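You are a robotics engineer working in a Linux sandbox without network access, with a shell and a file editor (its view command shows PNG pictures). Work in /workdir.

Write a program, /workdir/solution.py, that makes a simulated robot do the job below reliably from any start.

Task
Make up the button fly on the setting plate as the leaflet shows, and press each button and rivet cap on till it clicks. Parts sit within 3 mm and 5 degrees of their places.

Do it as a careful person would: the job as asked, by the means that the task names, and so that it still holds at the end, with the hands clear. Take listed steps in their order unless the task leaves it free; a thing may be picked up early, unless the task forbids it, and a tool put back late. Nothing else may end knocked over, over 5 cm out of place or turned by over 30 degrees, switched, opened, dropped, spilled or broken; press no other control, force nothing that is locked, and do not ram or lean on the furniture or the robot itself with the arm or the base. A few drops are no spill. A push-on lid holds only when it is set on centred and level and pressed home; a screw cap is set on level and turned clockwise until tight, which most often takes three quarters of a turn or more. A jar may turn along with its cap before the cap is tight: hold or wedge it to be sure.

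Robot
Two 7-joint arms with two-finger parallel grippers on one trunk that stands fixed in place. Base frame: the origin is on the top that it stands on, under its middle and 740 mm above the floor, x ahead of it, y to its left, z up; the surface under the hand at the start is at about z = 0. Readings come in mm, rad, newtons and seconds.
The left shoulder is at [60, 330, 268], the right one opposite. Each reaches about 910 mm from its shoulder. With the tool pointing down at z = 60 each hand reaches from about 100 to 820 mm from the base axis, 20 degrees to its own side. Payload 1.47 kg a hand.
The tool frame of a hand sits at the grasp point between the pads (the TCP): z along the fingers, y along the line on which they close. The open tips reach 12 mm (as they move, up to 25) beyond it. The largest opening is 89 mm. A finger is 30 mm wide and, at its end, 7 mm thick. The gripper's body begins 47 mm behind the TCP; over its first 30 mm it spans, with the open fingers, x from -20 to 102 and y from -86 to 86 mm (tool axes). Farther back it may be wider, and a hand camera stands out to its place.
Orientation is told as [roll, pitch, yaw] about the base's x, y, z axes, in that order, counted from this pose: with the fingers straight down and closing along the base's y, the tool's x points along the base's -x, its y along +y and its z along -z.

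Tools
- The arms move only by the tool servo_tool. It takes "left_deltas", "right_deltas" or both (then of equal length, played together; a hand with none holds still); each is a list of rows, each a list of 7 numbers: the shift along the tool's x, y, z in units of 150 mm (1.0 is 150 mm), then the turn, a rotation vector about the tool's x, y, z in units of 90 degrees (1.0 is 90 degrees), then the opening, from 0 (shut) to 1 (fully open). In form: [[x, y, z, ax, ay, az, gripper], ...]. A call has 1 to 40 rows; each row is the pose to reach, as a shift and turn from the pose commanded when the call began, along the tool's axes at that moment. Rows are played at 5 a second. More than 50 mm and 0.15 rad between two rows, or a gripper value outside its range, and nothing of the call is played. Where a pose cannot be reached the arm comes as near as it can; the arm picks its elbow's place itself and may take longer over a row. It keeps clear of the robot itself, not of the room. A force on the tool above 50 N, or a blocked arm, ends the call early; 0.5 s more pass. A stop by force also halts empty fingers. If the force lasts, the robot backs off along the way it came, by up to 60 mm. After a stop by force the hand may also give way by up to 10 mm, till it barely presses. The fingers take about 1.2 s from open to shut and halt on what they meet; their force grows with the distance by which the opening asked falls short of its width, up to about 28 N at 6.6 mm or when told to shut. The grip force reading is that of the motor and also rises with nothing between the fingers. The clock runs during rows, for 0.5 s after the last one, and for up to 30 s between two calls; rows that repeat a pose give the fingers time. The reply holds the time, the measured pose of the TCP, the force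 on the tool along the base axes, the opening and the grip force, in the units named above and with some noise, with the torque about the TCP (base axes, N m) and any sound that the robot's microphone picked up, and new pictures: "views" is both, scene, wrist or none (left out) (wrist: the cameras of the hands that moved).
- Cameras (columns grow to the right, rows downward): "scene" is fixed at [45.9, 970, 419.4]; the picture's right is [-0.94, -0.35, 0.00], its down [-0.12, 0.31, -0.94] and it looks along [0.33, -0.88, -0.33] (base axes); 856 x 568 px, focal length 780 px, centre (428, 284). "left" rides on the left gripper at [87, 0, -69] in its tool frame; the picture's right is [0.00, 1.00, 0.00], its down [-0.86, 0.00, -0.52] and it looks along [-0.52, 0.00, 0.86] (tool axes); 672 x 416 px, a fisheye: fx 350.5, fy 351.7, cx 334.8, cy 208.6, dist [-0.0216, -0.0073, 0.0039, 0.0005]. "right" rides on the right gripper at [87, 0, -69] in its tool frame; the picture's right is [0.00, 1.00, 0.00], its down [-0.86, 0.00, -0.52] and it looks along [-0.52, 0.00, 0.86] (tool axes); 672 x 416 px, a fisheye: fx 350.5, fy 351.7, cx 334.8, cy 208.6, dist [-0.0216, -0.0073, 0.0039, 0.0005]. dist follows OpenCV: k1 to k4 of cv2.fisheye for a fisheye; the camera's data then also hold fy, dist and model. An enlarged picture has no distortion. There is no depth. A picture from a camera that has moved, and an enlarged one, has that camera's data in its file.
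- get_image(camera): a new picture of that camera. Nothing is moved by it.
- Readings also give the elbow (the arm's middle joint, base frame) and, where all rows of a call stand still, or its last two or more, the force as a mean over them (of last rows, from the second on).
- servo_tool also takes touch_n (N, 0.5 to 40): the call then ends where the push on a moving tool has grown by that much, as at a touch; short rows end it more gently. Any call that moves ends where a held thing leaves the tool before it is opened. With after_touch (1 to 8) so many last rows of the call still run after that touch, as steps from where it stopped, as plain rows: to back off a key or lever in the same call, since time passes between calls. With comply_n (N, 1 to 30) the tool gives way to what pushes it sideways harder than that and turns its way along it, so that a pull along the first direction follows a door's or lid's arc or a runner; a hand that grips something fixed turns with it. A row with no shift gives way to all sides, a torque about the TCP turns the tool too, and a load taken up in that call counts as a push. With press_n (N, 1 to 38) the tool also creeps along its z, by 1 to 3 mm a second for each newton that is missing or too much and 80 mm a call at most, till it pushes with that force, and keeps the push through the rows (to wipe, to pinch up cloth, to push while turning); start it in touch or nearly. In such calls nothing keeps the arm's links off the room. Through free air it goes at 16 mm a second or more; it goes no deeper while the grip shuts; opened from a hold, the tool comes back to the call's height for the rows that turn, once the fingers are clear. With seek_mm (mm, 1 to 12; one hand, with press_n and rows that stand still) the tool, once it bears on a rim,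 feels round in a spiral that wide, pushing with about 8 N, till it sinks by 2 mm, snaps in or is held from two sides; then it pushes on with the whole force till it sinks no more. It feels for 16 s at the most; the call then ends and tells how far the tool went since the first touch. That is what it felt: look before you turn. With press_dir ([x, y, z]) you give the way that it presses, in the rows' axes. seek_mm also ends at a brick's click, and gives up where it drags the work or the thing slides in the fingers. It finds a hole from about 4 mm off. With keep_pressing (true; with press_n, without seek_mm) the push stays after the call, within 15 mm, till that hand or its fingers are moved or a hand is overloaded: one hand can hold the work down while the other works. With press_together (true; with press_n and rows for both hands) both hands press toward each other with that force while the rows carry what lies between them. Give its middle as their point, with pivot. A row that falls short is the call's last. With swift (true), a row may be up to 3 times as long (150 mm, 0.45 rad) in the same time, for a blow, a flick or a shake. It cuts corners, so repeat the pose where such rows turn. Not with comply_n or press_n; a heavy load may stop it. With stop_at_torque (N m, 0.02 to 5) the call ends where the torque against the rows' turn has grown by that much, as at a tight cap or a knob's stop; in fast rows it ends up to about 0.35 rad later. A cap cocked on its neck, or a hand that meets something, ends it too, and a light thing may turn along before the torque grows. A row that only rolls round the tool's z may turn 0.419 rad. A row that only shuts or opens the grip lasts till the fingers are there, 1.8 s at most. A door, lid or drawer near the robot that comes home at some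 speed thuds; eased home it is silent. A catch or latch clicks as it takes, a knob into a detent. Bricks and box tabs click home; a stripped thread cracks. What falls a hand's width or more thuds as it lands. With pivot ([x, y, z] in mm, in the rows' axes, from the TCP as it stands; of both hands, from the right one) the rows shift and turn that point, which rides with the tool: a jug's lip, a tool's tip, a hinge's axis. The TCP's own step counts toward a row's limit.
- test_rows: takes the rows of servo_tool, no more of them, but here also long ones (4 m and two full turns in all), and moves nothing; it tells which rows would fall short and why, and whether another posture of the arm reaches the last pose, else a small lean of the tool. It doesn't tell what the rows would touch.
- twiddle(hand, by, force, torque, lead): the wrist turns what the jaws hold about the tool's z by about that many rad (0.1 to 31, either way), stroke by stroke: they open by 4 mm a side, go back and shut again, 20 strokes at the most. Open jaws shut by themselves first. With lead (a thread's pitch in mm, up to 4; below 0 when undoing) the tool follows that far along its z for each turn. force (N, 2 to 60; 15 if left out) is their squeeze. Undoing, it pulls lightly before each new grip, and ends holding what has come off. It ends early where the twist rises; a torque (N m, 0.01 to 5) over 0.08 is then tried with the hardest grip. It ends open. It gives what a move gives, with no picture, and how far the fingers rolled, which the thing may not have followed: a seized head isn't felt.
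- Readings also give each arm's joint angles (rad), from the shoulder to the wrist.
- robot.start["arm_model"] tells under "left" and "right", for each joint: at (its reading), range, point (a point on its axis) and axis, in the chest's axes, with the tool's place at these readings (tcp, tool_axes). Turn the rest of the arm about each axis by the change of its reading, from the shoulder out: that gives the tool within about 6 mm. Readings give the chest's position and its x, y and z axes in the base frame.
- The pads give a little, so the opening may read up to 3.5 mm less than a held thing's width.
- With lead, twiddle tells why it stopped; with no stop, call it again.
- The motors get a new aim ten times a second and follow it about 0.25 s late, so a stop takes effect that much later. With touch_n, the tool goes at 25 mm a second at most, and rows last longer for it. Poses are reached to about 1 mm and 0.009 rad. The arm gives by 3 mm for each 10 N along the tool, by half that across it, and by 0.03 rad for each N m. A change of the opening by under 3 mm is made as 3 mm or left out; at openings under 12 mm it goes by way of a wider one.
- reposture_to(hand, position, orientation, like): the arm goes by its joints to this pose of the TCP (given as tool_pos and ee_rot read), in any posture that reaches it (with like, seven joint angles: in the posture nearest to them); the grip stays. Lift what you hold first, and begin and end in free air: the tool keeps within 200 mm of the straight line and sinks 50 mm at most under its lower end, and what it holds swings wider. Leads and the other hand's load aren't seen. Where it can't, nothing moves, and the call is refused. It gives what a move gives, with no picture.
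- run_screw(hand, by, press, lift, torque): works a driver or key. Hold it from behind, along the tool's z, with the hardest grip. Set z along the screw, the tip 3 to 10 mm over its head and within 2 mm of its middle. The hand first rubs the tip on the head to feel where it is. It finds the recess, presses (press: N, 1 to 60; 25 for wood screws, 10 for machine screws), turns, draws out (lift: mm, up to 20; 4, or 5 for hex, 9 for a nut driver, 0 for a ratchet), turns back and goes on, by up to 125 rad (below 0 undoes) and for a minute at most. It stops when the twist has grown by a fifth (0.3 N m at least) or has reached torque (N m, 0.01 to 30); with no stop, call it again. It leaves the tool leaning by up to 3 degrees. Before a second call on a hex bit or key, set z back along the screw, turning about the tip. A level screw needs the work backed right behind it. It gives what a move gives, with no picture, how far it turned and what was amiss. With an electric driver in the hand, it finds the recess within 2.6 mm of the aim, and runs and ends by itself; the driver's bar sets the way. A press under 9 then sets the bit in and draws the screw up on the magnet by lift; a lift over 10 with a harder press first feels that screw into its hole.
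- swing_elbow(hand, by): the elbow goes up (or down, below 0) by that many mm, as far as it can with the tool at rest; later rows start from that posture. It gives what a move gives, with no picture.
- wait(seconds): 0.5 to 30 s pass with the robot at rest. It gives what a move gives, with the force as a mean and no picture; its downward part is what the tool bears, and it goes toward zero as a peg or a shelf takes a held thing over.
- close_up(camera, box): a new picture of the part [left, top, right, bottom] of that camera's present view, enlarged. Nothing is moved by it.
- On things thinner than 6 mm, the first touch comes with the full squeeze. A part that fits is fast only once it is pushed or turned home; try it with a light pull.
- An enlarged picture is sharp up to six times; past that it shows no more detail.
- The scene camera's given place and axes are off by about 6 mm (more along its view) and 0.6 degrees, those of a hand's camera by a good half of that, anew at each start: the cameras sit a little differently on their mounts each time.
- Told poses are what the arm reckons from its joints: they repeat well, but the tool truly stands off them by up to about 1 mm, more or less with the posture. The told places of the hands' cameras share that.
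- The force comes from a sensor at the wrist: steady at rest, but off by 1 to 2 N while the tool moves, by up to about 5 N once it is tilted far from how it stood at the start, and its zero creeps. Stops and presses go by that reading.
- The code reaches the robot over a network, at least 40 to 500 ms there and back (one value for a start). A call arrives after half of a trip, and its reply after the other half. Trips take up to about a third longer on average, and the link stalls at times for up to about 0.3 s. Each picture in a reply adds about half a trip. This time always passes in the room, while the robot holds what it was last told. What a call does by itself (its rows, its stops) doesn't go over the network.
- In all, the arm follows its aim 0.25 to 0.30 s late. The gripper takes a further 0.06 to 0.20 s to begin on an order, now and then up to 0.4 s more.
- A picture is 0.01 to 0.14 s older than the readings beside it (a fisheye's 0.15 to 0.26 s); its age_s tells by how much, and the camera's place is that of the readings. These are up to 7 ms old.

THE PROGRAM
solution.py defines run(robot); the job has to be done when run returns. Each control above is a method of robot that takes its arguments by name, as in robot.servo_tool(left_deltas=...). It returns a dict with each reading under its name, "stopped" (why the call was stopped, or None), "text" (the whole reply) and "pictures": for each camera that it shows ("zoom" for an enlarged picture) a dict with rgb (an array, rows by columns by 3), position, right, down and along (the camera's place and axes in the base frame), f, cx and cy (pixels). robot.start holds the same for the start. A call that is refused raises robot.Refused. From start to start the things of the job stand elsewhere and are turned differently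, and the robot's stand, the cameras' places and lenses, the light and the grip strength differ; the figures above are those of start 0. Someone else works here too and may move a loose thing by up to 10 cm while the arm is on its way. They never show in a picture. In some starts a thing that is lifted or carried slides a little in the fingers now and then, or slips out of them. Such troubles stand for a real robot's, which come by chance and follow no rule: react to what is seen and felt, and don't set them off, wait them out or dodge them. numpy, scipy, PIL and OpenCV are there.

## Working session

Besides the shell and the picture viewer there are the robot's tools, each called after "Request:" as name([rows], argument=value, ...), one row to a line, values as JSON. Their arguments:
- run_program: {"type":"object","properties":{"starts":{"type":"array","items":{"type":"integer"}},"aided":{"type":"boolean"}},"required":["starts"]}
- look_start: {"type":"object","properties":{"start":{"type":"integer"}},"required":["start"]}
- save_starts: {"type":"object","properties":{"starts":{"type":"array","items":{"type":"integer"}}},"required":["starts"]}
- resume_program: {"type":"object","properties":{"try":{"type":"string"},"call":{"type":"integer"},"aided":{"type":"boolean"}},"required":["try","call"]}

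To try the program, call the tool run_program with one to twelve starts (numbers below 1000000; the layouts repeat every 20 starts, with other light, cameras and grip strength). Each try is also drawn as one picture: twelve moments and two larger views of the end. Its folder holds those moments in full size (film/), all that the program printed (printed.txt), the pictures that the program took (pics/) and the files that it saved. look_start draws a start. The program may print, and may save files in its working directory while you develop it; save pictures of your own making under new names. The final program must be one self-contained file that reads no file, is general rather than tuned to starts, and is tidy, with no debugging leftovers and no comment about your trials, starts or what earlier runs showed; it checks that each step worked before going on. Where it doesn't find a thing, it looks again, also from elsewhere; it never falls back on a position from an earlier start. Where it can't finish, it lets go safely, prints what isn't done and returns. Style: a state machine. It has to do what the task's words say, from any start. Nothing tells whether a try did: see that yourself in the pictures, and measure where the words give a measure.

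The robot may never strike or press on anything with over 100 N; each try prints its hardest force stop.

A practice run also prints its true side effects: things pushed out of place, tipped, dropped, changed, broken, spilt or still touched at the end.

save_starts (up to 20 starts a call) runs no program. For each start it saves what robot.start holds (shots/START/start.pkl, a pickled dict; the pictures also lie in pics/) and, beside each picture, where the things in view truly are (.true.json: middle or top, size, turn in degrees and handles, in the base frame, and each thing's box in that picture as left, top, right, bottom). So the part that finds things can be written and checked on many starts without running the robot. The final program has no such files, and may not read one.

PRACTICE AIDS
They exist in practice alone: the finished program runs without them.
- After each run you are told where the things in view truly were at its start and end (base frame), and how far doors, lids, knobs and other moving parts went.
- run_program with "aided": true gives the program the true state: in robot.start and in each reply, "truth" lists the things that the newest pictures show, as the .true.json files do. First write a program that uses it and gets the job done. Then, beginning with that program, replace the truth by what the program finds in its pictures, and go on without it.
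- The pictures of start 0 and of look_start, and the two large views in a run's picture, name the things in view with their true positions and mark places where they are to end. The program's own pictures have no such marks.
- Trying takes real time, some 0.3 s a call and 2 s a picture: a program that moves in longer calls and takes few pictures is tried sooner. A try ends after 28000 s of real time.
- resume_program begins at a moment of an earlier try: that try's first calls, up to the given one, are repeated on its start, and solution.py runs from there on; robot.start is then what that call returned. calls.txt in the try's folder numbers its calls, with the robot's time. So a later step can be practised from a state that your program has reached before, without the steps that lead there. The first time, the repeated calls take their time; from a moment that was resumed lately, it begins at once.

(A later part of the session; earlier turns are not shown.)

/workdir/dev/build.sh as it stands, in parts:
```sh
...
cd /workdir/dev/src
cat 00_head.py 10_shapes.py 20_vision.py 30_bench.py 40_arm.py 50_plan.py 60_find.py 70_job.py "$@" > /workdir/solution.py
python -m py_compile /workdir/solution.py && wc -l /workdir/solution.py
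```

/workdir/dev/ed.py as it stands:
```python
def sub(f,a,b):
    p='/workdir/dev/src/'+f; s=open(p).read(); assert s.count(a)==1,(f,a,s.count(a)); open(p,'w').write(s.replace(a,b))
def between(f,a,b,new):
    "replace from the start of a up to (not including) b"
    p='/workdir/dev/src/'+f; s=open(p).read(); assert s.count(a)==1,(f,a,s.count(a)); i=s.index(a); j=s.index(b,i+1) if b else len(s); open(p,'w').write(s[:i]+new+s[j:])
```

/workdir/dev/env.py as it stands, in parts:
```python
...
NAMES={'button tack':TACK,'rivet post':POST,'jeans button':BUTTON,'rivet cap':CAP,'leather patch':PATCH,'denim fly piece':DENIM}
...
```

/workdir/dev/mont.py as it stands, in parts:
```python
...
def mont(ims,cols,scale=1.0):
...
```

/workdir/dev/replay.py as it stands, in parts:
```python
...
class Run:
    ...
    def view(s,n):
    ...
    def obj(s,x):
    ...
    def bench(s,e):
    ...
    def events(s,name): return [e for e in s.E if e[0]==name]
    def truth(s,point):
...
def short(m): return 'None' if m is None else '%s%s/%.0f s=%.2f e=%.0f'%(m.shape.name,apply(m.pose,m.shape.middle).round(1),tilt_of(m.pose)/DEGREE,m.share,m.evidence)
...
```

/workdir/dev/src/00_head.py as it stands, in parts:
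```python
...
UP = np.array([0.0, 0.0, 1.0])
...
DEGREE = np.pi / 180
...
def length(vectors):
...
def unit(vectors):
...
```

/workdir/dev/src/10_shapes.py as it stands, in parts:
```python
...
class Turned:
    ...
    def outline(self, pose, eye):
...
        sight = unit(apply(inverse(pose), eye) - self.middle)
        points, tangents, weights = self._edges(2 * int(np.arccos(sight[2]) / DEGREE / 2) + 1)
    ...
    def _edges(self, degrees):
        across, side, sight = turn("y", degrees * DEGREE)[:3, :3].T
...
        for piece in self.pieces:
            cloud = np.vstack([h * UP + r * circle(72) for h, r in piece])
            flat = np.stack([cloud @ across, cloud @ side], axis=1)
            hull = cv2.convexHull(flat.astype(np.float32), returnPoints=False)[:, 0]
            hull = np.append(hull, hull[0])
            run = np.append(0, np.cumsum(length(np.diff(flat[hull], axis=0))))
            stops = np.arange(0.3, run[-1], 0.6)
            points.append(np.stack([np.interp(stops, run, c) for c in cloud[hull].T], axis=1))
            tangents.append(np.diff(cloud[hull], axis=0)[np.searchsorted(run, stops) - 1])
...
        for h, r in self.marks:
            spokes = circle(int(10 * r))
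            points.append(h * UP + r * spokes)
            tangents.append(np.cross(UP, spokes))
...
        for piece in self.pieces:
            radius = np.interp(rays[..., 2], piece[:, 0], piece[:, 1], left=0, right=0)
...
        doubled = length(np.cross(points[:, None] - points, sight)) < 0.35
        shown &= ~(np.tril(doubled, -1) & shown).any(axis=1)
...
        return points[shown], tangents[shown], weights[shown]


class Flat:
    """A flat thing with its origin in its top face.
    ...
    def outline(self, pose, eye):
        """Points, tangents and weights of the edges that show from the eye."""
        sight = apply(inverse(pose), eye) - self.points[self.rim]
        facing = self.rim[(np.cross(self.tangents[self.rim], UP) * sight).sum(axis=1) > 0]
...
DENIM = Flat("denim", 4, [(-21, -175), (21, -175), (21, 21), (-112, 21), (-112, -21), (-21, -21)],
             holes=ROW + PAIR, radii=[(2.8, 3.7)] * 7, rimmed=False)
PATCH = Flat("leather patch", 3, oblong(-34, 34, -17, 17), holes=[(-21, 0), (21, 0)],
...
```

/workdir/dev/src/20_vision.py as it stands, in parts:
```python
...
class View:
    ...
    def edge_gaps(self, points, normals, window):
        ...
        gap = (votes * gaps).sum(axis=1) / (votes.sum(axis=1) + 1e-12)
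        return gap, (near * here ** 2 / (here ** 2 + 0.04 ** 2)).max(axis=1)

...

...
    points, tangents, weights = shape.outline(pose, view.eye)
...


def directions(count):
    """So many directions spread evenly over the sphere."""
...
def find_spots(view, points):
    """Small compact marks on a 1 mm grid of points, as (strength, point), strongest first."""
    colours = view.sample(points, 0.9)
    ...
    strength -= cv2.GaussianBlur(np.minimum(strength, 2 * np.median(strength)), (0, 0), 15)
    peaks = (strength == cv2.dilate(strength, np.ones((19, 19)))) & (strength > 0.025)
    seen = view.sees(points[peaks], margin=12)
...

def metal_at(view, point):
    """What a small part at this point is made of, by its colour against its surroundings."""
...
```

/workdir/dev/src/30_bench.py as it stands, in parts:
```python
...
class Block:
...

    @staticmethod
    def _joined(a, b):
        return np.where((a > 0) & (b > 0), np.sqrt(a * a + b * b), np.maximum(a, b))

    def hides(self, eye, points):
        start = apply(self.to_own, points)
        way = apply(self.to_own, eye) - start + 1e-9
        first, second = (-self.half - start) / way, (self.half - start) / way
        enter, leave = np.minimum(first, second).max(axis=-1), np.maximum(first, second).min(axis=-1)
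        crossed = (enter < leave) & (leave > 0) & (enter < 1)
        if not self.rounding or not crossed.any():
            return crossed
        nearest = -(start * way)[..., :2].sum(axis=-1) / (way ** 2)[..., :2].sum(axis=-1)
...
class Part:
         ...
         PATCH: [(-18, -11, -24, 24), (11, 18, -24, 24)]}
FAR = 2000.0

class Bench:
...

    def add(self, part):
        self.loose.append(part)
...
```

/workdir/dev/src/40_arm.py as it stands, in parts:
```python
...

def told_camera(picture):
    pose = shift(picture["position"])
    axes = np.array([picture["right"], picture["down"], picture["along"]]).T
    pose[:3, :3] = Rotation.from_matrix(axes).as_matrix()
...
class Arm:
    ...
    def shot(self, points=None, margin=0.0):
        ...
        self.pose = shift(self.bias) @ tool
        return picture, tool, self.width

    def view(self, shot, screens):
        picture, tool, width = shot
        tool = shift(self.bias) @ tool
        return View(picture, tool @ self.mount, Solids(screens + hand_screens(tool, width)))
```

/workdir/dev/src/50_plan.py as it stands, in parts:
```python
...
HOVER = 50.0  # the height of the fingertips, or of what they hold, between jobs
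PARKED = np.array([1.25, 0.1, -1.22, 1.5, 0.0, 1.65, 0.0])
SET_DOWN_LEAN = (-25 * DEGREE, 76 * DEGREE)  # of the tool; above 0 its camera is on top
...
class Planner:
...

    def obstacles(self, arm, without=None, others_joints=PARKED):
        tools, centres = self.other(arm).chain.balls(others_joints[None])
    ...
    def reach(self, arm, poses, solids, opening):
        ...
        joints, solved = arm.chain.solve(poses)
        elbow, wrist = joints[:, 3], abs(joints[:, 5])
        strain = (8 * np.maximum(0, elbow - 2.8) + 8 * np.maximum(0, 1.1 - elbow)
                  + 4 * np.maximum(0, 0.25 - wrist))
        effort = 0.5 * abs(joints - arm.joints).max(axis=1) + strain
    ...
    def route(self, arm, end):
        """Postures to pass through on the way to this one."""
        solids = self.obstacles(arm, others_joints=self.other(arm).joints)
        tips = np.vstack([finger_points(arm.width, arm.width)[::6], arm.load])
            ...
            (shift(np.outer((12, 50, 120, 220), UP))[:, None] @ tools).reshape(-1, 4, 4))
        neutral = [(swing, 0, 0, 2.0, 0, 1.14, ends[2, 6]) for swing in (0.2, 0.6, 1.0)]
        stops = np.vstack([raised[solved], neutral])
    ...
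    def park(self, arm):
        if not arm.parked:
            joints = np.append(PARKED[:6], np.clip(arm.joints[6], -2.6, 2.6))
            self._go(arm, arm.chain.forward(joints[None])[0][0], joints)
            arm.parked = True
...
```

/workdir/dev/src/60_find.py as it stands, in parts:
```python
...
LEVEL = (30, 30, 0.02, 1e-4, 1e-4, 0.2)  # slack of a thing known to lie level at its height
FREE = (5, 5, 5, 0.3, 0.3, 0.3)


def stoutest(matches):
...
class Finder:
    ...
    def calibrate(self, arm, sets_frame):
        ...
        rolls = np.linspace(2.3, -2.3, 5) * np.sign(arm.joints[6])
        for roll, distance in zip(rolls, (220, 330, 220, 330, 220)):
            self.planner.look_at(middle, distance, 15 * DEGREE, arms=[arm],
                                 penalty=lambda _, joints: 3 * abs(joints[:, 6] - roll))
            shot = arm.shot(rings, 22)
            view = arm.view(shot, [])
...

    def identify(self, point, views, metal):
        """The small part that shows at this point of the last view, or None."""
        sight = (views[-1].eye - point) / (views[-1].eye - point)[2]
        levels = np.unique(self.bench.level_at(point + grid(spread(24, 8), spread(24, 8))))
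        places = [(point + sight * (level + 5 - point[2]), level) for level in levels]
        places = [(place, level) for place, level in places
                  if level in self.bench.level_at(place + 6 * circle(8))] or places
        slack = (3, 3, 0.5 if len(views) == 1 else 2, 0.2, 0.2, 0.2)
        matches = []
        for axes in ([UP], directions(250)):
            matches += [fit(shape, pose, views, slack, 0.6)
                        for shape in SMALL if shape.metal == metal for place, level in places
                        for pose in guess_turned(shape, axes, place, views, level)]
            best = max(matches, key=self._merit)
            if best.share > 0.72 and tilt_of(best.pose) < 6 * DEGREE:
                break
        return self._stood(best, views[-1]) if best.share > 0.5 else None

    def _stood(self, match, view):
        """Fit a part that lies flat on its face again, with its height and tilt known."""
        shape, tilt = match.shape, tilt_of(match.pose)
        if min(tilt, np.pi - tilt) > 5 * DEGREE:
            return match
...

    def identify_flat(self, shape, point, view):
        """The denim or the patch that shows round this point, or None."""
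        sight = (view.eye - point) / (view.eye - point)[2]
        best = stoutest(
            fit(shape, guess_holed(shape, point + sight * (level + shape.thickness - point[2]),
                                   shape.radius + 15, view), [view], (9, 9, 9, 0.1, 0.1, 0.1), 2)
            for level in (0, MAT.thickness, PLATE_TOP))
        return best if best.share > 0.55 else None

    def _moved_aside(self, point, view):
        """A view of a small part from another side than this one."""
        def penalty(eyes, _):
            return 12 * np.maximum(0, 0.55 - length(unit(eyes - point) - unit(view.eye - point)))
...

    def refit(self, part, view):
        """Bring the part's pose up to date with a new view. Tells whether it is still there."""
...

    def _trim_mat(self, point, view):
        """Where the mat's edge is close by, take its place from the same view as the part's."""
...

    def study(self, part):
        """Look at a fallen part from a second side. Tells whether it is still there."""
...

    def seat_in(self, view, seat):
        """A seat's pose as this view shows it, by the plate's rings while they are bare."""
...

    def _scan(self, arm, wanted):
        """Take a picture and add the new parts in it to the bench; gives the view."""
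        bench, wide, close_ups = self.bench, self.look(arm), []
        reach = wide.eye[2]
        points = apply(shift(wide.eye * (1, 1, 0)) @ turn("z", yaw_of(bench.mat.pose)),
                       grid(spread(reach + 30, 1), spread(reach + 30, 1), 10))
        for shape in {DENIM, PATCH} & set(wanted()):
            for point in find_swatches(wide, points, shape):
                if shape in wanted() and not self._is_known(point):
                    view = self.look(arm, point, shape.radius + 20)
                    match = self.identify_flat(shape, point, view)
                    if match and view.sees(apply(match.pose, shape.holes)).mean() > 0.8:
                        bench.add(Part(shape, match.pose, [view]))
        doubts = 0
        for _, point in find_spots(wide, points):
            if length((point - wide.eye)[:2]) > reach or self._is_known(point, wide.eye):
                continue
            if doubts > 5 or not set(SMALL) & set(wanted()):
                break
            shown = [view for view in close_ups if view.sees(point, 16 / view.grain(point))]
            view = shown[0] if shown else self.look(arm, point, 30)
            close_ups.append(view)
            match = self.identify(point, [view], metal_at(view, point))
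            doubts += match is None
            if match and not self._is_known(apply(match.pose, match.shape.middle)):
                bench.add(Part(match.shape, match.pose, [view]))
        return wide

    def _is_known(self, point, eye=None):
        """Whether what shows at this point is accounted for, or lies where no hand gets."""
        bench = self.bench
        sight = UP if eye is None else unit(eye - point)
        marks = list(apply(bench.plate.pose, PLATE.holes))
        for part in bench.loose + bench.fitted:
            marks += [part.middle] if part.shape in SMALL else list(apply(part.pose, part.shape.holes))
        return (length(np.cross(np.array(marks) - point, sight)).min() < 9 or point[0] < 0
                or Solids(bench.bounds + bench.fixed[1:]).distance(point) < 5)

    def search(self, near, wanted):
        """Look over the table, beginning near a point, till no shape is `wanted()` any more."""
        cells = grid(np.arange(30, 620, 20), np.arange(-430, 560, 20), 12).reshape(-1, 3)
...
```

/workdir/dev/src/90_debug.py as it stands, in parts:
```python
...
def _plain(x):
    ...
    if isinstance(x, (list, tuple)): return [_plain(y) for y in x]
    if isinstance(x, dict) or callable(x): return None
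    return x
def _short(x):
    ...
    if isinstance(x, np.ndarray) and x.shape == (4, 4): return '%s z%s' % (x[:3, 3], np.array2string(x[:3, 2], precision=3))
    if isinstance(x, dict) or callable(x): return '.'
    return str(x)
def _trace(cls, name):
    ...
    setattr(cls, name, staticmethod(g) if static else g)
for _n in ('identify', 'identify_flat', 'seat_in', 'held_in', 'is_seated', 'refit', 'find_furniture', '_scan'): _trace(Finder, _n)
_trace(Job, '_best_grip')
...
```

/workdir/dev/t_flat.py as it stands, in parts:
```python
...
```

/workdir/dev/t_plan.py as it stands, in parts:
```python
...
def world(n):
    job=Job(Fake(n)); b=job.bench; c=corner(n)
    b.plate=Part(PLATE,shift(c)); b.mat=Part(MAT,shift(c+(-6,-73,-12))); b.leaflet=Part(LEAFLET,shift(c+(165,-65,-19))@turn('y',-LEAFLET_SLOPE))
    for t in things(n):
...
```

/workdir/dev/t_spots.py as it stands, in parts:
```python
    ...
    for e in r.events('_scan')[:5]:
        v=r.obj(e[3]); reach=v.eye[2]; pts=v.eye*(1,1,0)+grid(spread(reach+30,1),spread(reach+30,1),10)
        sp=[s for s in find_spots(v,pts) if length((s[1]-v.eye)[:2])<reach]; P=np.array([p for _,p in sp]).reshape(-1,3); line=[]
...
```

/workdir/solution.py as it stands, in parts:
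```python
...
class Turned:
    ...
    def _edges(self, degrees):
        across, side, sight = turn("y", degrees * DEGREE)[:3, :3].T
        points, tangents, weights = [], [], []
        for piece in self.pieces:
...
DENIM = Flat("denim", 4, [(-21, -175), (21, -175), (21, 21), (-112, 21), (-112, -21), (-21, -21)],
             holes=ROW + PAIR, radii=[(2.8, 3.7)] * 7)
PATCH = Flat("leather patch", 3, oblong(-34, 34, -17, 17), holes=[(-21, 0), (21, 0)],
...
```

View /workdir/dev/m1.png

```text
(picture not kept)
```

```bash
cd /workdir && python - <<'EOF'
import sys; sys.path.insert(0,'dev')
from ed import *
between('10_shapes.py','        points, tangents, weights = [], [], []','class Flat','''        points, tangents = [], []
        for piece in self.pieces:
            cloud = np.vstack([h * UP + r * circle(72) for h, r in piece])
            flat = np.stack([cloud @ across, cloud @ side], axis=1)
            hull = cv2.convexHull(flat.astype(np.float32), returnPoints=False)[:, 0]
            hull = np.append(hull, hull[0])
            run = np.append(0, np.cumsum(length(np.diff(flat[hull], axis=0))))
            stops = np.arange(0.3, run[-1], 0.6)
            points.append(np.stack([np.interp(stops, run, c) for c in cloud[hull].T], axis=1))
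            tangents.append(np.diff(cloud[hull], axis=0)[np.searchsorted(run, stops) - 1])
        on_hulls = sum(map(len, points))
        for h, r in self.marks:
            spokes = circle(int(10 * r))
            points.append(h * UP + r * spokes)
            tangents.append(np.cross(UP, spokes))
        points, tangents = np.vstack(points), np.vstack(tangents)
        depths = spread(20, 0.25)
        rays = points[:, None] + depths[:, None] * sight
        within = np.zeros(rays.shape[:2], bool)
        for piece in self.pieces:
            radius = np.interp(rays[..., 2], piece[:, 0], piece[:, 1], left=0, right=0)
            within |= (length(rays[..., :2]) < radius - 0.1) & (abs(depths) > 0.3)
        shown = ~within[:, depths > 0].any(axis=1)
        doubled = length(np.cross(points[:, None] - points, sight)) < 0.35
        shown &= ~(np.tril(doubled, -1) & shown).any(axis=1)
        weights = np.where(within.any(axis=1), 0.8, 1.0)
        weights[on_hulls:] = 0.5
        return points[shown], tangents[shown], weights[shown]


''')
sub('10_shapes.py','''        """Points, tangents and weights of the edges that show from the eye."""
        sight = unit(''','''        """Points, tangents and weights (1 on the silhouette) of the edges that the eye sees."""
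        sight = unit(''')
sub('20_vision.py','def directions(','''def clarity(shape, pose, view):
    """How much of a small part's silhouette shows as an edge; what is hidden counts as poor."""
    points, tangents, weights = shape.outline(pose, view.eye)
    points, tangents = points[weights == 1], tangents[weights == 1]
    _, trust = view.edge_gaps(points, unit(np.cross(points - view.eye, tangents)), 0.45)
    return np.where(view.sees(points), trust, 0.55).mean()


def directions(''')
EOF
cat > dev/t_reid.py <<'EOF'
exec(open('/workdir/dev/replay.py').read())
_fit=fit; log=[]
def fit(*a,**k):
    m=_fit(*a,**k); log.append(m); return m
T=[];Fa=[]
for d in sys.argv[1:]:
    r=Run(d)
    for e in r.events('identify'):
        pt,vs,metal=r.obj(e[1])[:3]; F=Finder(r.bench(e),None); log.clear(); F.identify(pt,vs,metal); m=max(log,key=F._merit)
        t,dist=r.truth(apply(m.pose,m.shape.middle))
        (T if dist<4 and NAMES[t['name']] is m.shape else Fa).append((round(float(clarity(m.shape,m.pose,vs[-1])),2),round(float(m.share),2),m.shape.name[-4:],vs[-1].n))
print(sorted(T)); print(sorted(Fa)[::-1][:15])
EOF
python dev/t_reid.py 006_start2 006_start6
```

```text
[(0.53, 0.57, 'tack', 43), (0.61, 0.52, ' cap', 37), (0.72, 0.73, ' cap', 39), (0.73, 0.54, 'tton', 17), (0.73, 0.59, 'tton', 35), (0.76, 0.65, 'tton', 39), (0.78, 0.61, 'post', 20), (0.79, 0.55, 'tton', 18), (0.79, 0.56, 'tton', 34), (0.81, 0.7, 'tton', 40), (0.83, 0.58, 'tton', 34), (0.83, 0.67, 'tack', 36), (0.84, 0.6, 'post', 19), (0.84, 0.6, 'post', 20), (0.84, 0.68, ' cap', 38), (0.85, 0.74, 'tton', 41), (0.89, 0.68, 'tton', 38), (0.9, 0.62, ' cap', 42), (0.9, 0.74, 'tack', 38), (0.91, 0.69, 'tton', 18)]
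[(0.63, 0.87, 'post', 24), (0.62, 0.86, 'tack', 25), (0.62, 0.52, 'tack', 25), (0.61, 0.54, 'post', 19), (0.61, 0.43, ' cap', 21), (0.55, 0.41, 'tack', 29), (0.55, 0.21, 'tack', 24), (0.53, 0.38, 'tack', 36), (0.53, 0.37, 'tack', 32), (0.52, 0.42, 'post', 19), (0.52, 0.41, 'tack', 28), (0.51, 0.42, 'post', 23), (0.51, 0.41, 'post', 21), (0.49, 0.34, 'post', 17), (0.48, 0.47, 'tack', 20)]
```

```bash
cd /workdir && python - <<'EOF'
import sys; sys.path.insert(0,'dev')
from ed import *
sub('20_vision.py','''        return gap, (near * here ** 2 / (here ** 2 + 0.04 ** 2)).max(axis=1)''','''        faint = 0.012 + 2 * np.quantile(slope, 0.25)
        return gap, (near * here ** 2 / (here ** 2 + min(faint, 0.04) ** 2)).max(axis=1)''')
sub('20_vision.py','trust, 0.55).mean()','trust, 0.4).mean()')
EOF
python dev/t_reid.py 006_start2 006_start6
sed -i 's/shift(c+(165,-65,-19))/shift(c+(168,-85,-19))/' dev/t_plan.py
cat > dev/t_route.py <<'EOF'
__name__='x'; exec(open('/workdir/dev/t_plan.py').read())
job=world(2); P=job.planner; R,L=job.arms; R.joints=PARKED; R.parked=True
L.joints=np.array([2.19,-0.98,0.05,2.8,-0.16,1.56,2.49])
for q in (L.joints,[0.2,0,0,2,0,1.14,0],[1,0,0,2,0,1.14,0],[1,0,0,2,0,1.14,2]):
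    J=np.linspace(L.joints,q,12); t,room=P.room(L,J,P.obstacles(L),0); pl=t[:,:3,3]; print(room.round(),pl[:,2].round(),length(pl-np.linspace(pl[0],pl[-1],12)).max())
job=world(0); P=job.planner; R,L=job.arms; L.joints=PARKED; L.parked=True; job.seat=job.seats[5]
g=P.grip(R,[p for p in job.bench.loose if p.middle[0]==442][0],True); q=R.chain.solve(g.hover[None])[0]; print(q,g.hover)
for r7 in (0,-2.4,2.4,1,-1): print(P.room(R,q,P.obstacles(R,others_joints=np.append(PARKED[:6],r7)),14)[1])
EOF
python dev/t_route.py
```

```text
[(0.53, 0.58, 'tack', 43), (0.57, 0.52, ' cap', 37), (0.65, 0.73, ' cap', 39), (0.73, 0.54, 'tton', 17), (0.73, 0.59, 'tton', 35), (0.75, 0.55, 'tton', 18), (0.76, 0.65, 'tton', 39), (0.77, 0.6, 'post', 20), (0.79, 0.56, 'tton', 34), (0.82, 0.7, 'tton', 40), (0.83, 0.58, 'tton', 34), (0.84, 0.6, 'post', 19), (0.84, 0.6, 'post', 20), (0.84, 0.68, ' cap', 38), (0.85, 0.67, 'tack', 36), (0.85, 0.74, 'tton', 41), (0.89, 0.68, 'tton', 38), (0.9, 0.62, ' cap', 42), (0.91, 0.69, 'tton', 18), (0.91, 0.73, 'tack', 38)]
[(0.61, 0.54, 'post', 19), (0.59, 0.43, ' cap', 21), (0.55, 0.49, 'tack', 25), (0.53, 0.37, 'tack', 32), (0.52, 0.87, 'post', 24), (0.52, 0.52, 'tack', 24), (0.52, 0.42, 'post', 23), (0.52, 0.37, 'tack', 36), (0.5, 0.86, 'tack', 25), (0.48, 0.47, 'tack', 20), (0.46, 0.51, 'tack', 19), (0.46, 0.48, 'tack', 19), (0.45, 0.38, 'tack', 28), (0.45, 0.34, 'tack', 24), (0.44, 0.45, 'tack', 20)]
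[62. 62. 62. 62. 62. 62. 62. 62. 62. 62. 62. 62.] [212. 212. 212. 212. 212. 212. 212. 212. 212. 212. 212. 212.] 0.0
[ 62.  61.  16. -13.   8.  63. 120. 176. 186. 127.  74.  40.] [212. 224. 235. 244. 250. 256. 259. 260. 259. 255. 250. 242.] 180.9025689985686
[ 62.  75.  41.   4. -34. -51. -15.  27.  60. 103. 129. 137.] [212. 224. 235. 244. 250. 256. 259. 260. 259. 255. 250. 242.] 103.8084958652067
[ 62.  75.  41.   4. -34. -51. -15.  27.  60. 103. 129. 141.] [212. 224. 235. 244. 250. 256. 259. 260. 259. 255. 250. 242.] 103.80869473132132
[[ 0.95  0.84  0.    1.25 -0.    1.05 -1.58]] [[ -0.82   0.57   0.   449.37]
 [  0.57   0.82   0.   209.84]
 [  0.     0.    -1.    75.4 ]
 [  0.     0.     0.     1.  ]]
[4.05]
[-15.11]
[-2.82]
[36.43]
[-8.43]
```

```bash
cd /workdir && python - <<'EOF'
import sys; sys.path.insert(0,'dev')
from ed import *
# bench
sub('30_bench.py','FAR = 2000.0','REST_TOPS = {DENIM: MAT.thickness + 14, PATCH: MAT.thickness + 12}\nFAR = 2000.0')
between('30_bench.py','    def add(self',None,'''    def hit(self, eye, point):
        """Where a small part would be that shows at this point."""
        sight = (eye - point) / (eye - point)[2]
        line = point + np.outer(np.arange(36, 4, -1) - point[2], sight)
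        return line[(self.supports().distance(line - 5.5 * UP) < 0).argmax()]

    def add(self, part):
        self.loose.append(part)
        shape = part.shape
        if shape in RESTS and abs(part.middle[2] - shape.thickness - REST_TOPS[shape]) < 1:
            self.rests += [Block(part.pose, (x0, y0, -20), (x1, y1, -shape.thickness))
                           for x0, x1, y0, y1 in RESTS[shape]
                           if self.level_at(part.middle) <= MAT.thickness]


''')
# arm
sub('40_arm.py','''    def view(self, shot, screens):
        picture, tool, width = shot
        tool = shift(self.bias) @ tool
        return View(picture, tool @ self.mount, Solids(screens + hand_screens(tool, width)))''','''    def view(self, shot, screens):
        picture, tool, joints, width = shot
        tool = shift(self.bias) @ tool
        return View(picture, tool @ self.mount,
                    Solids(screens + hand_screens(tool, width) + self.chain.blocks(joints)))''')
sub('40_arm.py','return picture, tool, self.width','return picture, tool, self.joints, self.width')
sub('40_arm.py','''

def told_camera''','''
    def blocks(self, joints):
        return [pillar(shift(centre), radius, -radius, radius)
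                for centre, radius in zip(self.balls(joints[None])[1][0], self.RADII)]


def told_camera''')
# planner
sub('50_plan.py','PARKED = np.array([1.25, 0.1, -1.22, 1.5, 0.0, 1.65, 0.0])','PARKED = {"left": (1.55, 0.1, -1.05, 1.5, 0.0, 1.65), "right": (1.25, 0.1, -1.22, 1.5, 0.0, 1.65)}')
between('50_plan.py','    def obstacles','    @staticmethod','''    @staticmethod
    def parking(arm):
        return np.append(PARKED[arm.side], np.clip(arm.joints[6], -2.6, 2.6))

    def obstacles(self, arm, without=None, as_it_stands=False):
        """What this arm must keep clear of, with the other arm parked or as it stands."""
        other = self.other(arm)
        joints = other.joints if as_it_stands or other.parked else self.parking(other)
        hand = Block(other.chain.forward(joints[None])[0][0], (-40, -86, -150), (105, 86, 25), 30)
        return Solids(self.bench.blocks(without) + other.chain.blocks(joints) + [hand])

''')
sub('50_plan.py','self.obstacles(arm, others_joints=self.other(arm).joints)','self.obstacles(arm, as_it_stands=True)')
sub('50_plan.py','''            joints = np.append(PARKED[:6], np.clip(arm.joints[6], -2.6, 2.6))
''','''            joints = self.parking(arm)
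''')
sub('50_plan.py','''        neutral = [(swing, 0, 0, 2.0, 0, 1.14, ends[2, 6]) for swing in (0.2, 0.6, 1.0)]''','''        neutral = [(swing, 0, 0, 2.0, 0, 1.14, roll) for swing in (0.3, 0.9) for roll in ends[:, 6]]''')
sub('50_plan.py','''        elbow, wrist = joints[:, 3], abs(joints[:, 5])
        strain = (8 * np.maximum(0, elbow - 2.8) + 8 * np.maximum(0, 1.1 - elbow)
                  + 4 * np.maximum(0, 0.25 - wrist))''','''        swing, elbow, wrist = joints[:, 0], joints[:, 3], abs(joints[:, 5])
        strain = 8 * np.maximum(0, [swing - 1.6, elbow - 2.8, 1.1 - elbow, 0.2 - wrist]).sum(axis=0)''')
# vision
between('20_vision.py','    peaks = (strength == cv2.dilate','def metal_at','''    peaks = (strength == cv2.dilate(strength, np.ones((15, 15)))) & (strength > 0.05)
    return list(zip(strength[peaks], points[peaks]))


''')
sub('20_vision.py','as (strength, point), strongest first."""','as (strength, point)."""')
# finder
between('60_find.py','        for roll, distance in zip','            shot = arm.shot(rings','''        for roll, distance, aside in zip(rolls, (220, 330, 220, 330, 220), (0, -110, 0, 90, 0)):
            self.planner.look_at(middle + aside * plate.pose[:3, 1], distance, 15 * DEGREE, arms=[arm],
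                                 penalty=lambda _, joints: 3 * abs(joints[:, 6] - roll))
''')
between('60_find.py','    def identify(self','    def _stood','''    def identify(self, point, views, metal):
        """The small part that best explains what shows at this point of the last view.
        The match's share is how clearly it shows."""
        self._trim_mat(point, views[-1])
        sight = (views[-1].eye - point) / (views[-1].eye - point)[2]
        levels = np.unique(self.bench.level_at(point + grid(spread(24, 8), spread(24, 8))))
        places = [(point + sight * (level + 5 - point[2]), level) for level in levels]
        places = [(place, level) for place, level in places
                  if level in self.bench.level_at(place + 6 * circle(8))] or places
        slack = (3, 3, 0.5 if len(views) == 1 else 2, 0.2, 0.2, 0.2)
        best = max((fit(shape, pose, views, slack, 0.6)
                    for shape in SMALL if shape.metal == metal for place, level in places
                    for axes in ([UP], directions(250))
                    for pose in guess_turned(shape, axes, place, views, level)), key=self._merit)
        best = self._stood(best, views[-1])
        best.share = clarity(best.shape, best.pose, views[-1])
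        rings = apply(self.bench.plate.pose, PLATE.holes)
        if best.shape in PINS and length(rings - best.pose[:3, 3]).min() < 10:
            best.share = clarity(SHAFTS[best.shape], best.pose, views[-1])  # a recess mimics a head
        return best

''')
between('60_find.py','    def identify_flat','    def _moved_aside','''    def identify_flat(self, shape, point, view):
        """The pose of the denim or the patch that best explains what shows round this point."""
        sight = (view.eye - point) / (view.eye - point)[2]
        ticks = spread(shape.radius / 2, 6)
        places = [point + sight * (level + shape.thickness - point[2]) for level in
                  {REST_TOPS[shape], *self.bench.level_at(point + grid(ticks, ticks)).ravel()}]
        level = stoutest(fit(shape, guess_holed(shape, place, shape.radius + 15, view), [view], LEVEL, 1)
                         for place in places)
        aslant = fit(shape, level.pose, [view], FREE, 3)
        return aslant if aslant.share > level.share + 0.15 else level

''')
between('60_find.py','    def refit','    def _trim_mat','''    def refit(self, part, view, least=FAINT):
        """Bring the part's pose up to date with a new view. Tells whether it shows there."""
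        sights = [unit(old.eye - part.middle) @ unit(view.eye - part.middle) for old in part.views]
        views = [part.views[np.argmin(sights)], view] if part.views else [view]
        if part.shape in SMALL:
            match = self.identify(part.middle, views, part.shape.metal)
        else:
            match = self.identify_flat(part.shape, part.middle, view)
        if match.share > least:
            part.shape, part.pose, part.views = match.shape, match.pose, views
        return match.share > least

''')
between('60_find.py','    def study','    def seat_in','''    def study(self, part, least=FAINT):
        """Look at a part from another side. Tells whether it shows there."""
        point, before = part.middle, [view.eye for view in part.views[-1:]]

        def penalty(eyes, _):
            return sum(12 * np.maximum(0, 0.55 - length(unit(eyes - point) - unit(eye - point)))
                       for eye in before)

        arm = self.planner.look_at(point, 180 + part.shape.radius, 27 * DEGREE, penalty)
        return self.refit(part, self.look(arm, point, part.shape.radius + 14, without=part), least)

''')
between('60_find.py','    def _moved_aside','    def refit','')
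sub('60_find.py','FREE = (5, 5, 5, 0.3, 0.3, 0.3)\n','FREE = (5, 5, 5, 0.3, 0.3, 0.3)\nFAINT, PLAIN = 0.45, 0.68  # how clearly a part must show where it is expected, and where it is not\n')
between('60_find.py','    def _scan',None,'''    def _scan(self, arm, wanted):
        """Add the new parts in a picture to the bench; gives the view and the doubtful parts."""
        bench, wide = self.bench, self.look(arm)
        ticks = spread(wide.eye[2] + 30, 1)
        points = apply(shift(wide.eye * (1, 1, 0)) @ turn("z", yaw_of(bench.mat.pose)),
                       grid(ticks, ticks, 10))
        for shape in (DENIM, PATCH):
            for point in find_swatches(wide, points, shape):
                if shape in wanted():
                    view = self.look(arm, point, shape.radius + 20)
                    match = self.identify_flat(shape, point, view)
                    if match.share > 0.55 and view.sees(apply(match.pose, shape.holes)).mean() > 0.7:
                        bench.add(Part(shape, match.pose, [view]))
        close_ups, doubtful = [], []
        for point in self._new_spots(wide, points):
            if len(doubtful) > 5 or not set(SMALL) & set(wanted()):
                break
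            shown = [view for view in close_ups if view.frames(point, 16 / view.grain(point))]
            view = shown[0] if shown else self.look(arm, point, 30)
            close_ups.append(view)
            match = self.identify(point, [view], metal_at(view, point))
            part = Part(match.shape, match.pose, [view])
            if match.share < PLAIN:
                doubtful.append((match.share, part))
            elif self._is_new(part):
                bench.add(part)
        return wide, doubtful

    def _new_spots(self, view, points):
        """The spots in a view that no known part explains, likeliest first. Those on patterned
        things come last, and count only once a part can have been dropped there."""
        bench, spots = self.bench, []
        known = [part.middle for part in bench.loose if part.shape in SMALL]
        known += [part.middle for part in bench.fitted if part.shape in (BUTTON, CAP)]
        flats = [part for part in bench.loose + bench.fitted if part.shape not in SMALL]
        patterned = Solids(bench.rests + [block for part in flats + [
            bench.leaflet, Part(DENIM, bench.plate.pose)] for block in part.blocks()])
        for strength, point in find_spots(view, points):
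            if not view.frames(point, 12) or length((point - view.eye)[:2]) > view.eye[2]:
                continue
            point = bench.hit(view.eye, point)
            if patterned.distance(point) < 6.5:
                strength *= 0.3 * (self.searches > 1)
            if (strength and view.sees(point) and point[0] > 0
                    and Solids(bench.bounds + bench.fixed[1:]).distance(point) > 6.5
                    and all(length(np.cross(point - k, unit(view.eye - k))) > 9 for k in known)):
                spots.append((strength, point))
        return [point for _, point in sorted(spots, key=lambda spot: -spot[0])]

    def _is_new(self, part):
        rivals = self.bench.loose + [old for old in self.bench.fitted if old.shape is part.shape]
        return all(length(part.middle - old.middle) > 8 for old in rivals if old.shape in SMALL)

    def search(self, near, wanted):
        """Look over the table, beginning near a point, till no shape is `wanted()` any more."""
        left_end = apply(self.bench.mat.pose, MAT.corners)[:, 1].max()
        cells = grid(np.arange(50, 600, 20), np.arange(-410, left_end, 20), 12).reshape(-1, 3)
        cells = cells[~self.bench.supports().hide(cells + FAR * UP, cells + 20 * UP)]
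        cells[:, 2] = self.bench.level_at(cells) + 5
        untried, target, doubtful = np.ones(len(cells), bool), np.append(near[:2], 25), []
        slant = (6, 20, 12)[self.searches % 3] * DEGREE
        self.searches += 1
        for count in range(1, 15):
            with contextlib.suppress(NoViewpoint):
                wide, more = self._scan(self.planner.look_at(target, 300, slant), wanted)
                unseen = ~wide.sees(cells, 20) | (length((cells - wide.eye)[:, :2]) > 0.8 * wide.eye[2])
                cells, untried, doubtful = cells[unseen], untried[unseen], doubtful + more
            untried &= length(cells - target) > 70
            if count % 4 == 0 or not untried.any():
                self._settle(doubtful, wanted)
            if not wanted() or not untried.any():
                return
            gains = (length(cells[:, None] - cells) < 130).sum(axis=1) * untried
            target = cells[(gains / (150 + length(cells - near)) ** 2).argmax()]

    def _settle(self, doubtful, wanted):
        """Take a closer look at the likeliest of the doubtful parts, and drop them all."""
        doubtful.sort(key=lambda doubt: -doubt[0])
        likeliest = (part for share, part in doubtful if share > FAINT and self._is_new(part)
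                     and any(shape.metal == part.shape.metal for shape in SMALL if shape in wanted()))
        for part in itertools.islice(likeliest, 4):
            with contextlib.suppress(NoViewpoint):
                if self.study(part, PLAIN - 0.06) and self._is_new(part):
                    self.bench.add(part)
        doubtful.clear()


''')
sub('90_debug.py',"'find_furniture', '_scan')","'find_furniture', '_scan', '_new_spots')")
sub('90_debug.py',"    if isinstance(x, dict) or callable(x): return None\n","    if isinstance(x, dict) or callable(x) or np.size(x) > 9999: return None\n")
sub('90_debug.py',"    if isinstance(x, dict) or callable(x): return '.'\n","    if isinstance(x, dict) or callable(x) or np.size(x) > 99: return '.'\n")
EOF
sed -i 's/v=r.obj(e\[3\]); reach/v=r.obj(e[3][0]); reach/' dev/t_spots.py
python dev/t_flat.py 006_start6 006_start2; (python dev/t_plan.py 0 1 2 3 4 5 6 7 8 9 > /tmp/a.txt & python dev/t_plan.py 10 11 12 13 14 15 16 17 18 19 > /tmp/b.txt; wait); cat /tmp/a.txt /tmp/b.txt | grep -v overview | sed -E 's/[a-z]{3}[LR] [0-9]\/[0-3]\/[23], //g'
```

```text
006_start6 leather patch[410.1 -39.   24. ]/0 s=0.66 e=45
006_start6 denim[348.1 373.8  27. ]/0 s=0.43 e=15
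006_start2 leather patch[412.1 -38.3  24. ]/0 s=0.73 e=57
006_start2 denim[349.8 373.9  27. ]/0 s=0.60 e=71
006_start2 denim[348.9 638.4   4. ]/0 s=0.18 e=-32
006_start2 denim[408.1 530.9  27. ]/0 s=0.00 e=0
start 0 [[418.0, -199.0, 266.0], [372.0, 120.0, 347.0]]
start 10 [[437.0, -328.0, 292.0], [460.0, 49.0, 271.0]]Traceback (most recent call last):
  File "/workdir/dev/t_plan.py", line 25, in <module>
    a=P.look_at(pt,490,10*DEGREE,arms=job.arms[:1],penalty=lambda eyes,_:(pt[0]-eyes[:,0])/10)
  File "/workdir/dev/src/50_plan.py", line 193, in look_at
    raise NoViewpoint("no camera can be brought to see that place")
NoViewpoint: no camera can be brought to see that place
Traceback (most recent call last):
  File "/workdir/dev/t_plan.py", line 25, in <module>
    a=P.look_at(pt,490,10*DEGREE,arms=job.arms[:1],penalty=lambda eyes,_:(pt[0]-eyes[:,0])/10)
  File "/workdir/dev/src/50_plan.py", line 193, in look_at
    raise NoViewpoint("no camera can be brought to see that place")
NoViewpoint: no camera can be brought to see that place
```

```bash
cd /workdir && python - <<'EOF'
import sys; sys.path.insert(0,'dev')
from ed import *
sub('10_shapes.py','radii=[(2.8, 3.7)] * 7, rimmed=False)','radii=[(2.8, 3.7)] * 7)')
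EOF
python dev/t_flat.py 006_start6 006_start2; grep -n "def reach" -A12 dev/src/50_plan.py;  cat > dev/t_route.py <<'EOF'
__name__='x'; exec(open('/workdir/dev/t_plan.py').read())
job=world(0); P=job.planner; R,L=job.arms
q=np.array([[0.94,-0.03,0.0,1.64,0,1.41,1.09]]); S=P.obstacles(R); print(P.room(R,q,S,0), L.chain.balls(P.parking(L)[None]))
print(P.reach(R,R.chain.forward(q)[0],S,0))
EOF
python dev/t_route.py
```

```text
006_start6 leather patch[410.1 -39.   24. ]/0 s=0.66 e=45
006_start6 denim[349.  372.7  27. ]/0 s=0.46 e=36
006_start2 leather patch[412.1 -38.3  24. ]/0 s=0.73 e=57
006_start2 denim[351.  373.3  27. ]/0 s=0.66 e=121
006_start2 denim[347.9 634.    4. ]/0 s=0.13 e=-56
006_start2 denim[408.1 530.9  27. ]/0 s=0.00 e=0
109:    def reach(self, arm, poses, solids, opening):
110-        """Postures for these poses, and the effort of each: infinite where there is none."""
111-        joints, solved = arm.chain.solve(poses)
112-        swing, elbow, wrist = joints[:, 0], joints[:, 3], abs(joints[:, 5])
113-        strain = 8 * np.maximum(0, [swing - 1.6, elbow - 2.8, 1.1 - elbow, 0.2 - wrist]).sum(axis=0)
114-        effort = 0.5 * abs(joints - arm.joints).max(axis=1) + strain
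115-        free = solved & (self.room(arm, joints, solids, opening)[1] > 0)
116-        return joints, np.where(free, effort, np.inf)
117-
118-    def route(self, arm, end):
119-        """Postures to pass through on the way to this one."""
120-        solids = self.obstacles(arm, as_it_stands=True)
121-        tips = np.vstack([finger_points(arm.width, arm.width)[::6], arm.load])
(array([[[  0.99,  -0.15,   0.07, 351.69],
        [ -0.15,  -0.98,   0.1 ,  69.42],
        [  0.06,  -0.11,  -0.99, 390.8 ],
        [  0.  ,   0.  ,   0.  ,   1.  ]]]), array([-76.67])) (array([[[ -0.98,  -0.21,  -0.01, 466.27],
        [ -0.21,   0.97,   0.1 ,  94.91],
        [ -0.01,   0.1 ,  -0.99, 391.55],
        [  0.  ,   0.  ,   0.  ,   1.  ]]]), array([[[ 59.97, 330.12, 268.1 ],
        [-15.02, 328.54, 268.1 ],
        [ -4.83, 319.76, 357.65],
        [ 60.35, 312.14, 447.2 ],
        [106.66, 275.88, 557.07],
        [144.99, 345.76, 563.99],
        [214.1 , 282.87, 641.85],
        [244.25, 192.33, 637.68],
        [306.38, 180.85, 640.67],
        [380.48, 191.21, 645.81],
        [430.62, 157.9 , 646.63],
        [401.88, 105.49, 641.44],
        [468.71,  68.49, 644.97],
        [468.2 ,  74.19, 590.26],
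        [467.73,  79.38, 540.54]]]))
(array([[ 0.94, -0.03,  0.  ,  1.64,  0.  ,  1.41,  1.09]]), array([inf]))
```

```bash
cd /workdir && sed -i 's/"left": (1.55, 0.1, -1.05,/"left": (0.85, 0.1, -1.22,/' dev/src/50_plan.py; python - <<'EOF'
exec(open('/workdir/dev/replay.py').read())
out=[]
for d in ('006_start6','006_start2'):
    r=Run(d); e=r.events('identify_flat')[1]; sh,pt,v=r.obj(e[1]); F=Finder(r.bench(e),None); m=F.identify_flat(sh,pt,v)
    print(yaw_of(m.pose), short(fit(sh,m.pose,[v],FREE,1)))
    P=apply(m.pose,grid(np.arange(-122,32,.2),np.arange(-185,32,.2))); u=v.pixels(P).astype(np.float32); im=cv2.remap(v.rgb[:,:,::-1],u,None,cv2.INTER_CUBIC)
    for p in sh.points[::2]: cv2.circle(im,(int((p[1]+185)*5),int((p[0]+122)*5)),1,(0,255,0),-1)
    out.append(im)
cv2.imwrite('/workdir/dev/m1.png',mont(out,2,0.9))
EOF
(python dev/t_plan.py 0 1 2 3 4 5 6 7 8 9 > /tmp/a.txt & python dev/t_plan.py 10 11 12 13 14 15 16 17 18 19 > /tmp/b.txt; wait); cat /tmp/a.txt /tmp/b.txt | grep -v overview | sed -E 's/[a-z]{3}[LR] [0-9]\/[0-3]\/[23],? //g'
```

```text
-0.012106060819617922 denim[349.6 372.3  26.8]/1 s=0.50 e=62
0.008123101311590506 denim[350.7 372.9  24.2]/2 s=0.66 e=119
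start 0 [[418.0, -199.0, 266.0], [372.0, 120.0, 347.0]]
   ackL 5/1/4,  8s
start 1 [[336.0, -201.0, 356.0], [387.0, 56.0, 349.0]]
   ackL 5/0/4,  8s
start 2 [[438.0, -306.0, 279.0], [443.0, 134.0, 252.0]]
   ackL 7/0/4, tonR*180>99 52/27/3, tonR*52>0 18/1/4, NOGRIP rivet cap [[435.0, -183.0, 6.0]]  12s
start 3 [[385.0, -258.0, 327.0], [390.0, 36.0, 331.0]]
   ackL 5/0/4, none, tonL 5/0/4,  7s
start 4 [[416.0, -360.0, 354.0], [384.0, 80.0, 298.0]]
   ackL 5/0/4, NOGRIP rivet cap [[206.0, 17.0, 6.0]]  8s
start 5 [[396.0, -395.0, 273.0], [390.0, 35.0, 310.0]]
   ackL 6/0/4, ackL*0>0 17/0/2, tonL 6/1/4,  9s
start 6 [[444.0, -218.0, 274.0], [374.0, 114.0, 315.0]]
   ackL 5/0/4, ackL*0>0 17/0/2, NOGRIP rivet post [[474.0, 13.0, 3.0]], NOGRIP rivet cap [[385.0, -183.0, 6.0]]  10s
start 7 [[471.0, -252.0, 249.0], [422.0, 190.0, 282.0]]
   ackL 5/0/4, ackL*118>34 38/10/3,  8s
start 8 [[430.0, -475.0, 268.0], [462.0, -16.0, 351.0]]
   ackL 5/0/4, ackL*0>0 17/0/2,  8s
start 9 [[376.0, -270.0, 316.0], [458.0, 63.0, 260.0]]
   ackL 5/1/4, ostL*0>0 22/0/2, tonL*50>0 22/0/3,  9s
start 10 [[437.0, -328.0, 292.0], [460.0, 49.0, 271.0]]
   ackL 5/0/4, tonL*180>93 50/25/3, tonL*52>0 18/1/4,  11s
start 11 [[435.0, -297.0, 280.0], [387.0, 61.0, 292.0]]
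   ackL 5/1/4, NOGRIP button [[517.0, -130.0, 7.0]], NOGRIP rivet cap [[519.0, -170.0, 6.0]]  8s
start 12 [[366.0, -138.0, 344.0], [431.0, 167.0, 247.0]]
   ackL 5/1/4,  8s
start 13 [[428.0, -176.0, 273.0], [349.0, 178.0, 353.0]]
   ackL 5/0/4, ackL*118>38 29/12/3,  9s
start 14 [[463.0, -345.0, 297.0], [389.0, 46.0, 279.0]]
   ackL 5/0/4, tonL 6/1/4, tonL*12>0 18/0/2, NOGRIP button [[153.0, -42.0, 7.0]],  11s
start 15 [[386.0, -255.0, 294.0], [378.0, 104.0, 344.0]]
   ackL 5/0/4, NOGRIP tack [[278.0, -238.0, 8.0]], tonL 11/1/2,  8s
start 16 [[383.0, -259.0, 350.0], [386.0, 66.0, 324.0]]
   ackL 5/1/4, NOGRIP rivet cap [[398.0, -234.0, 6.0]]  8s
start 17 [[358.0, -158.0, 356.0], [439.0, 146.0, 275.0]]
   ackL 7/0/4,  8s
start 18 [[406.0, -221.0, 317.0], [373.0, 118.0, 356.0]]
   ackL 5/0/4, NOGRIP rivet cap [[514.0, -115.0, 6.0]]  8s
start 19 [[353.0, -171.0, 352.0], [437.0, 152.0, 282.0]]
   ackL 5/0/4, tonR 1/0/4, tonR*52>0 24/1/3, capL*0>0 35/0/4, capR 6/1/4  10s
```

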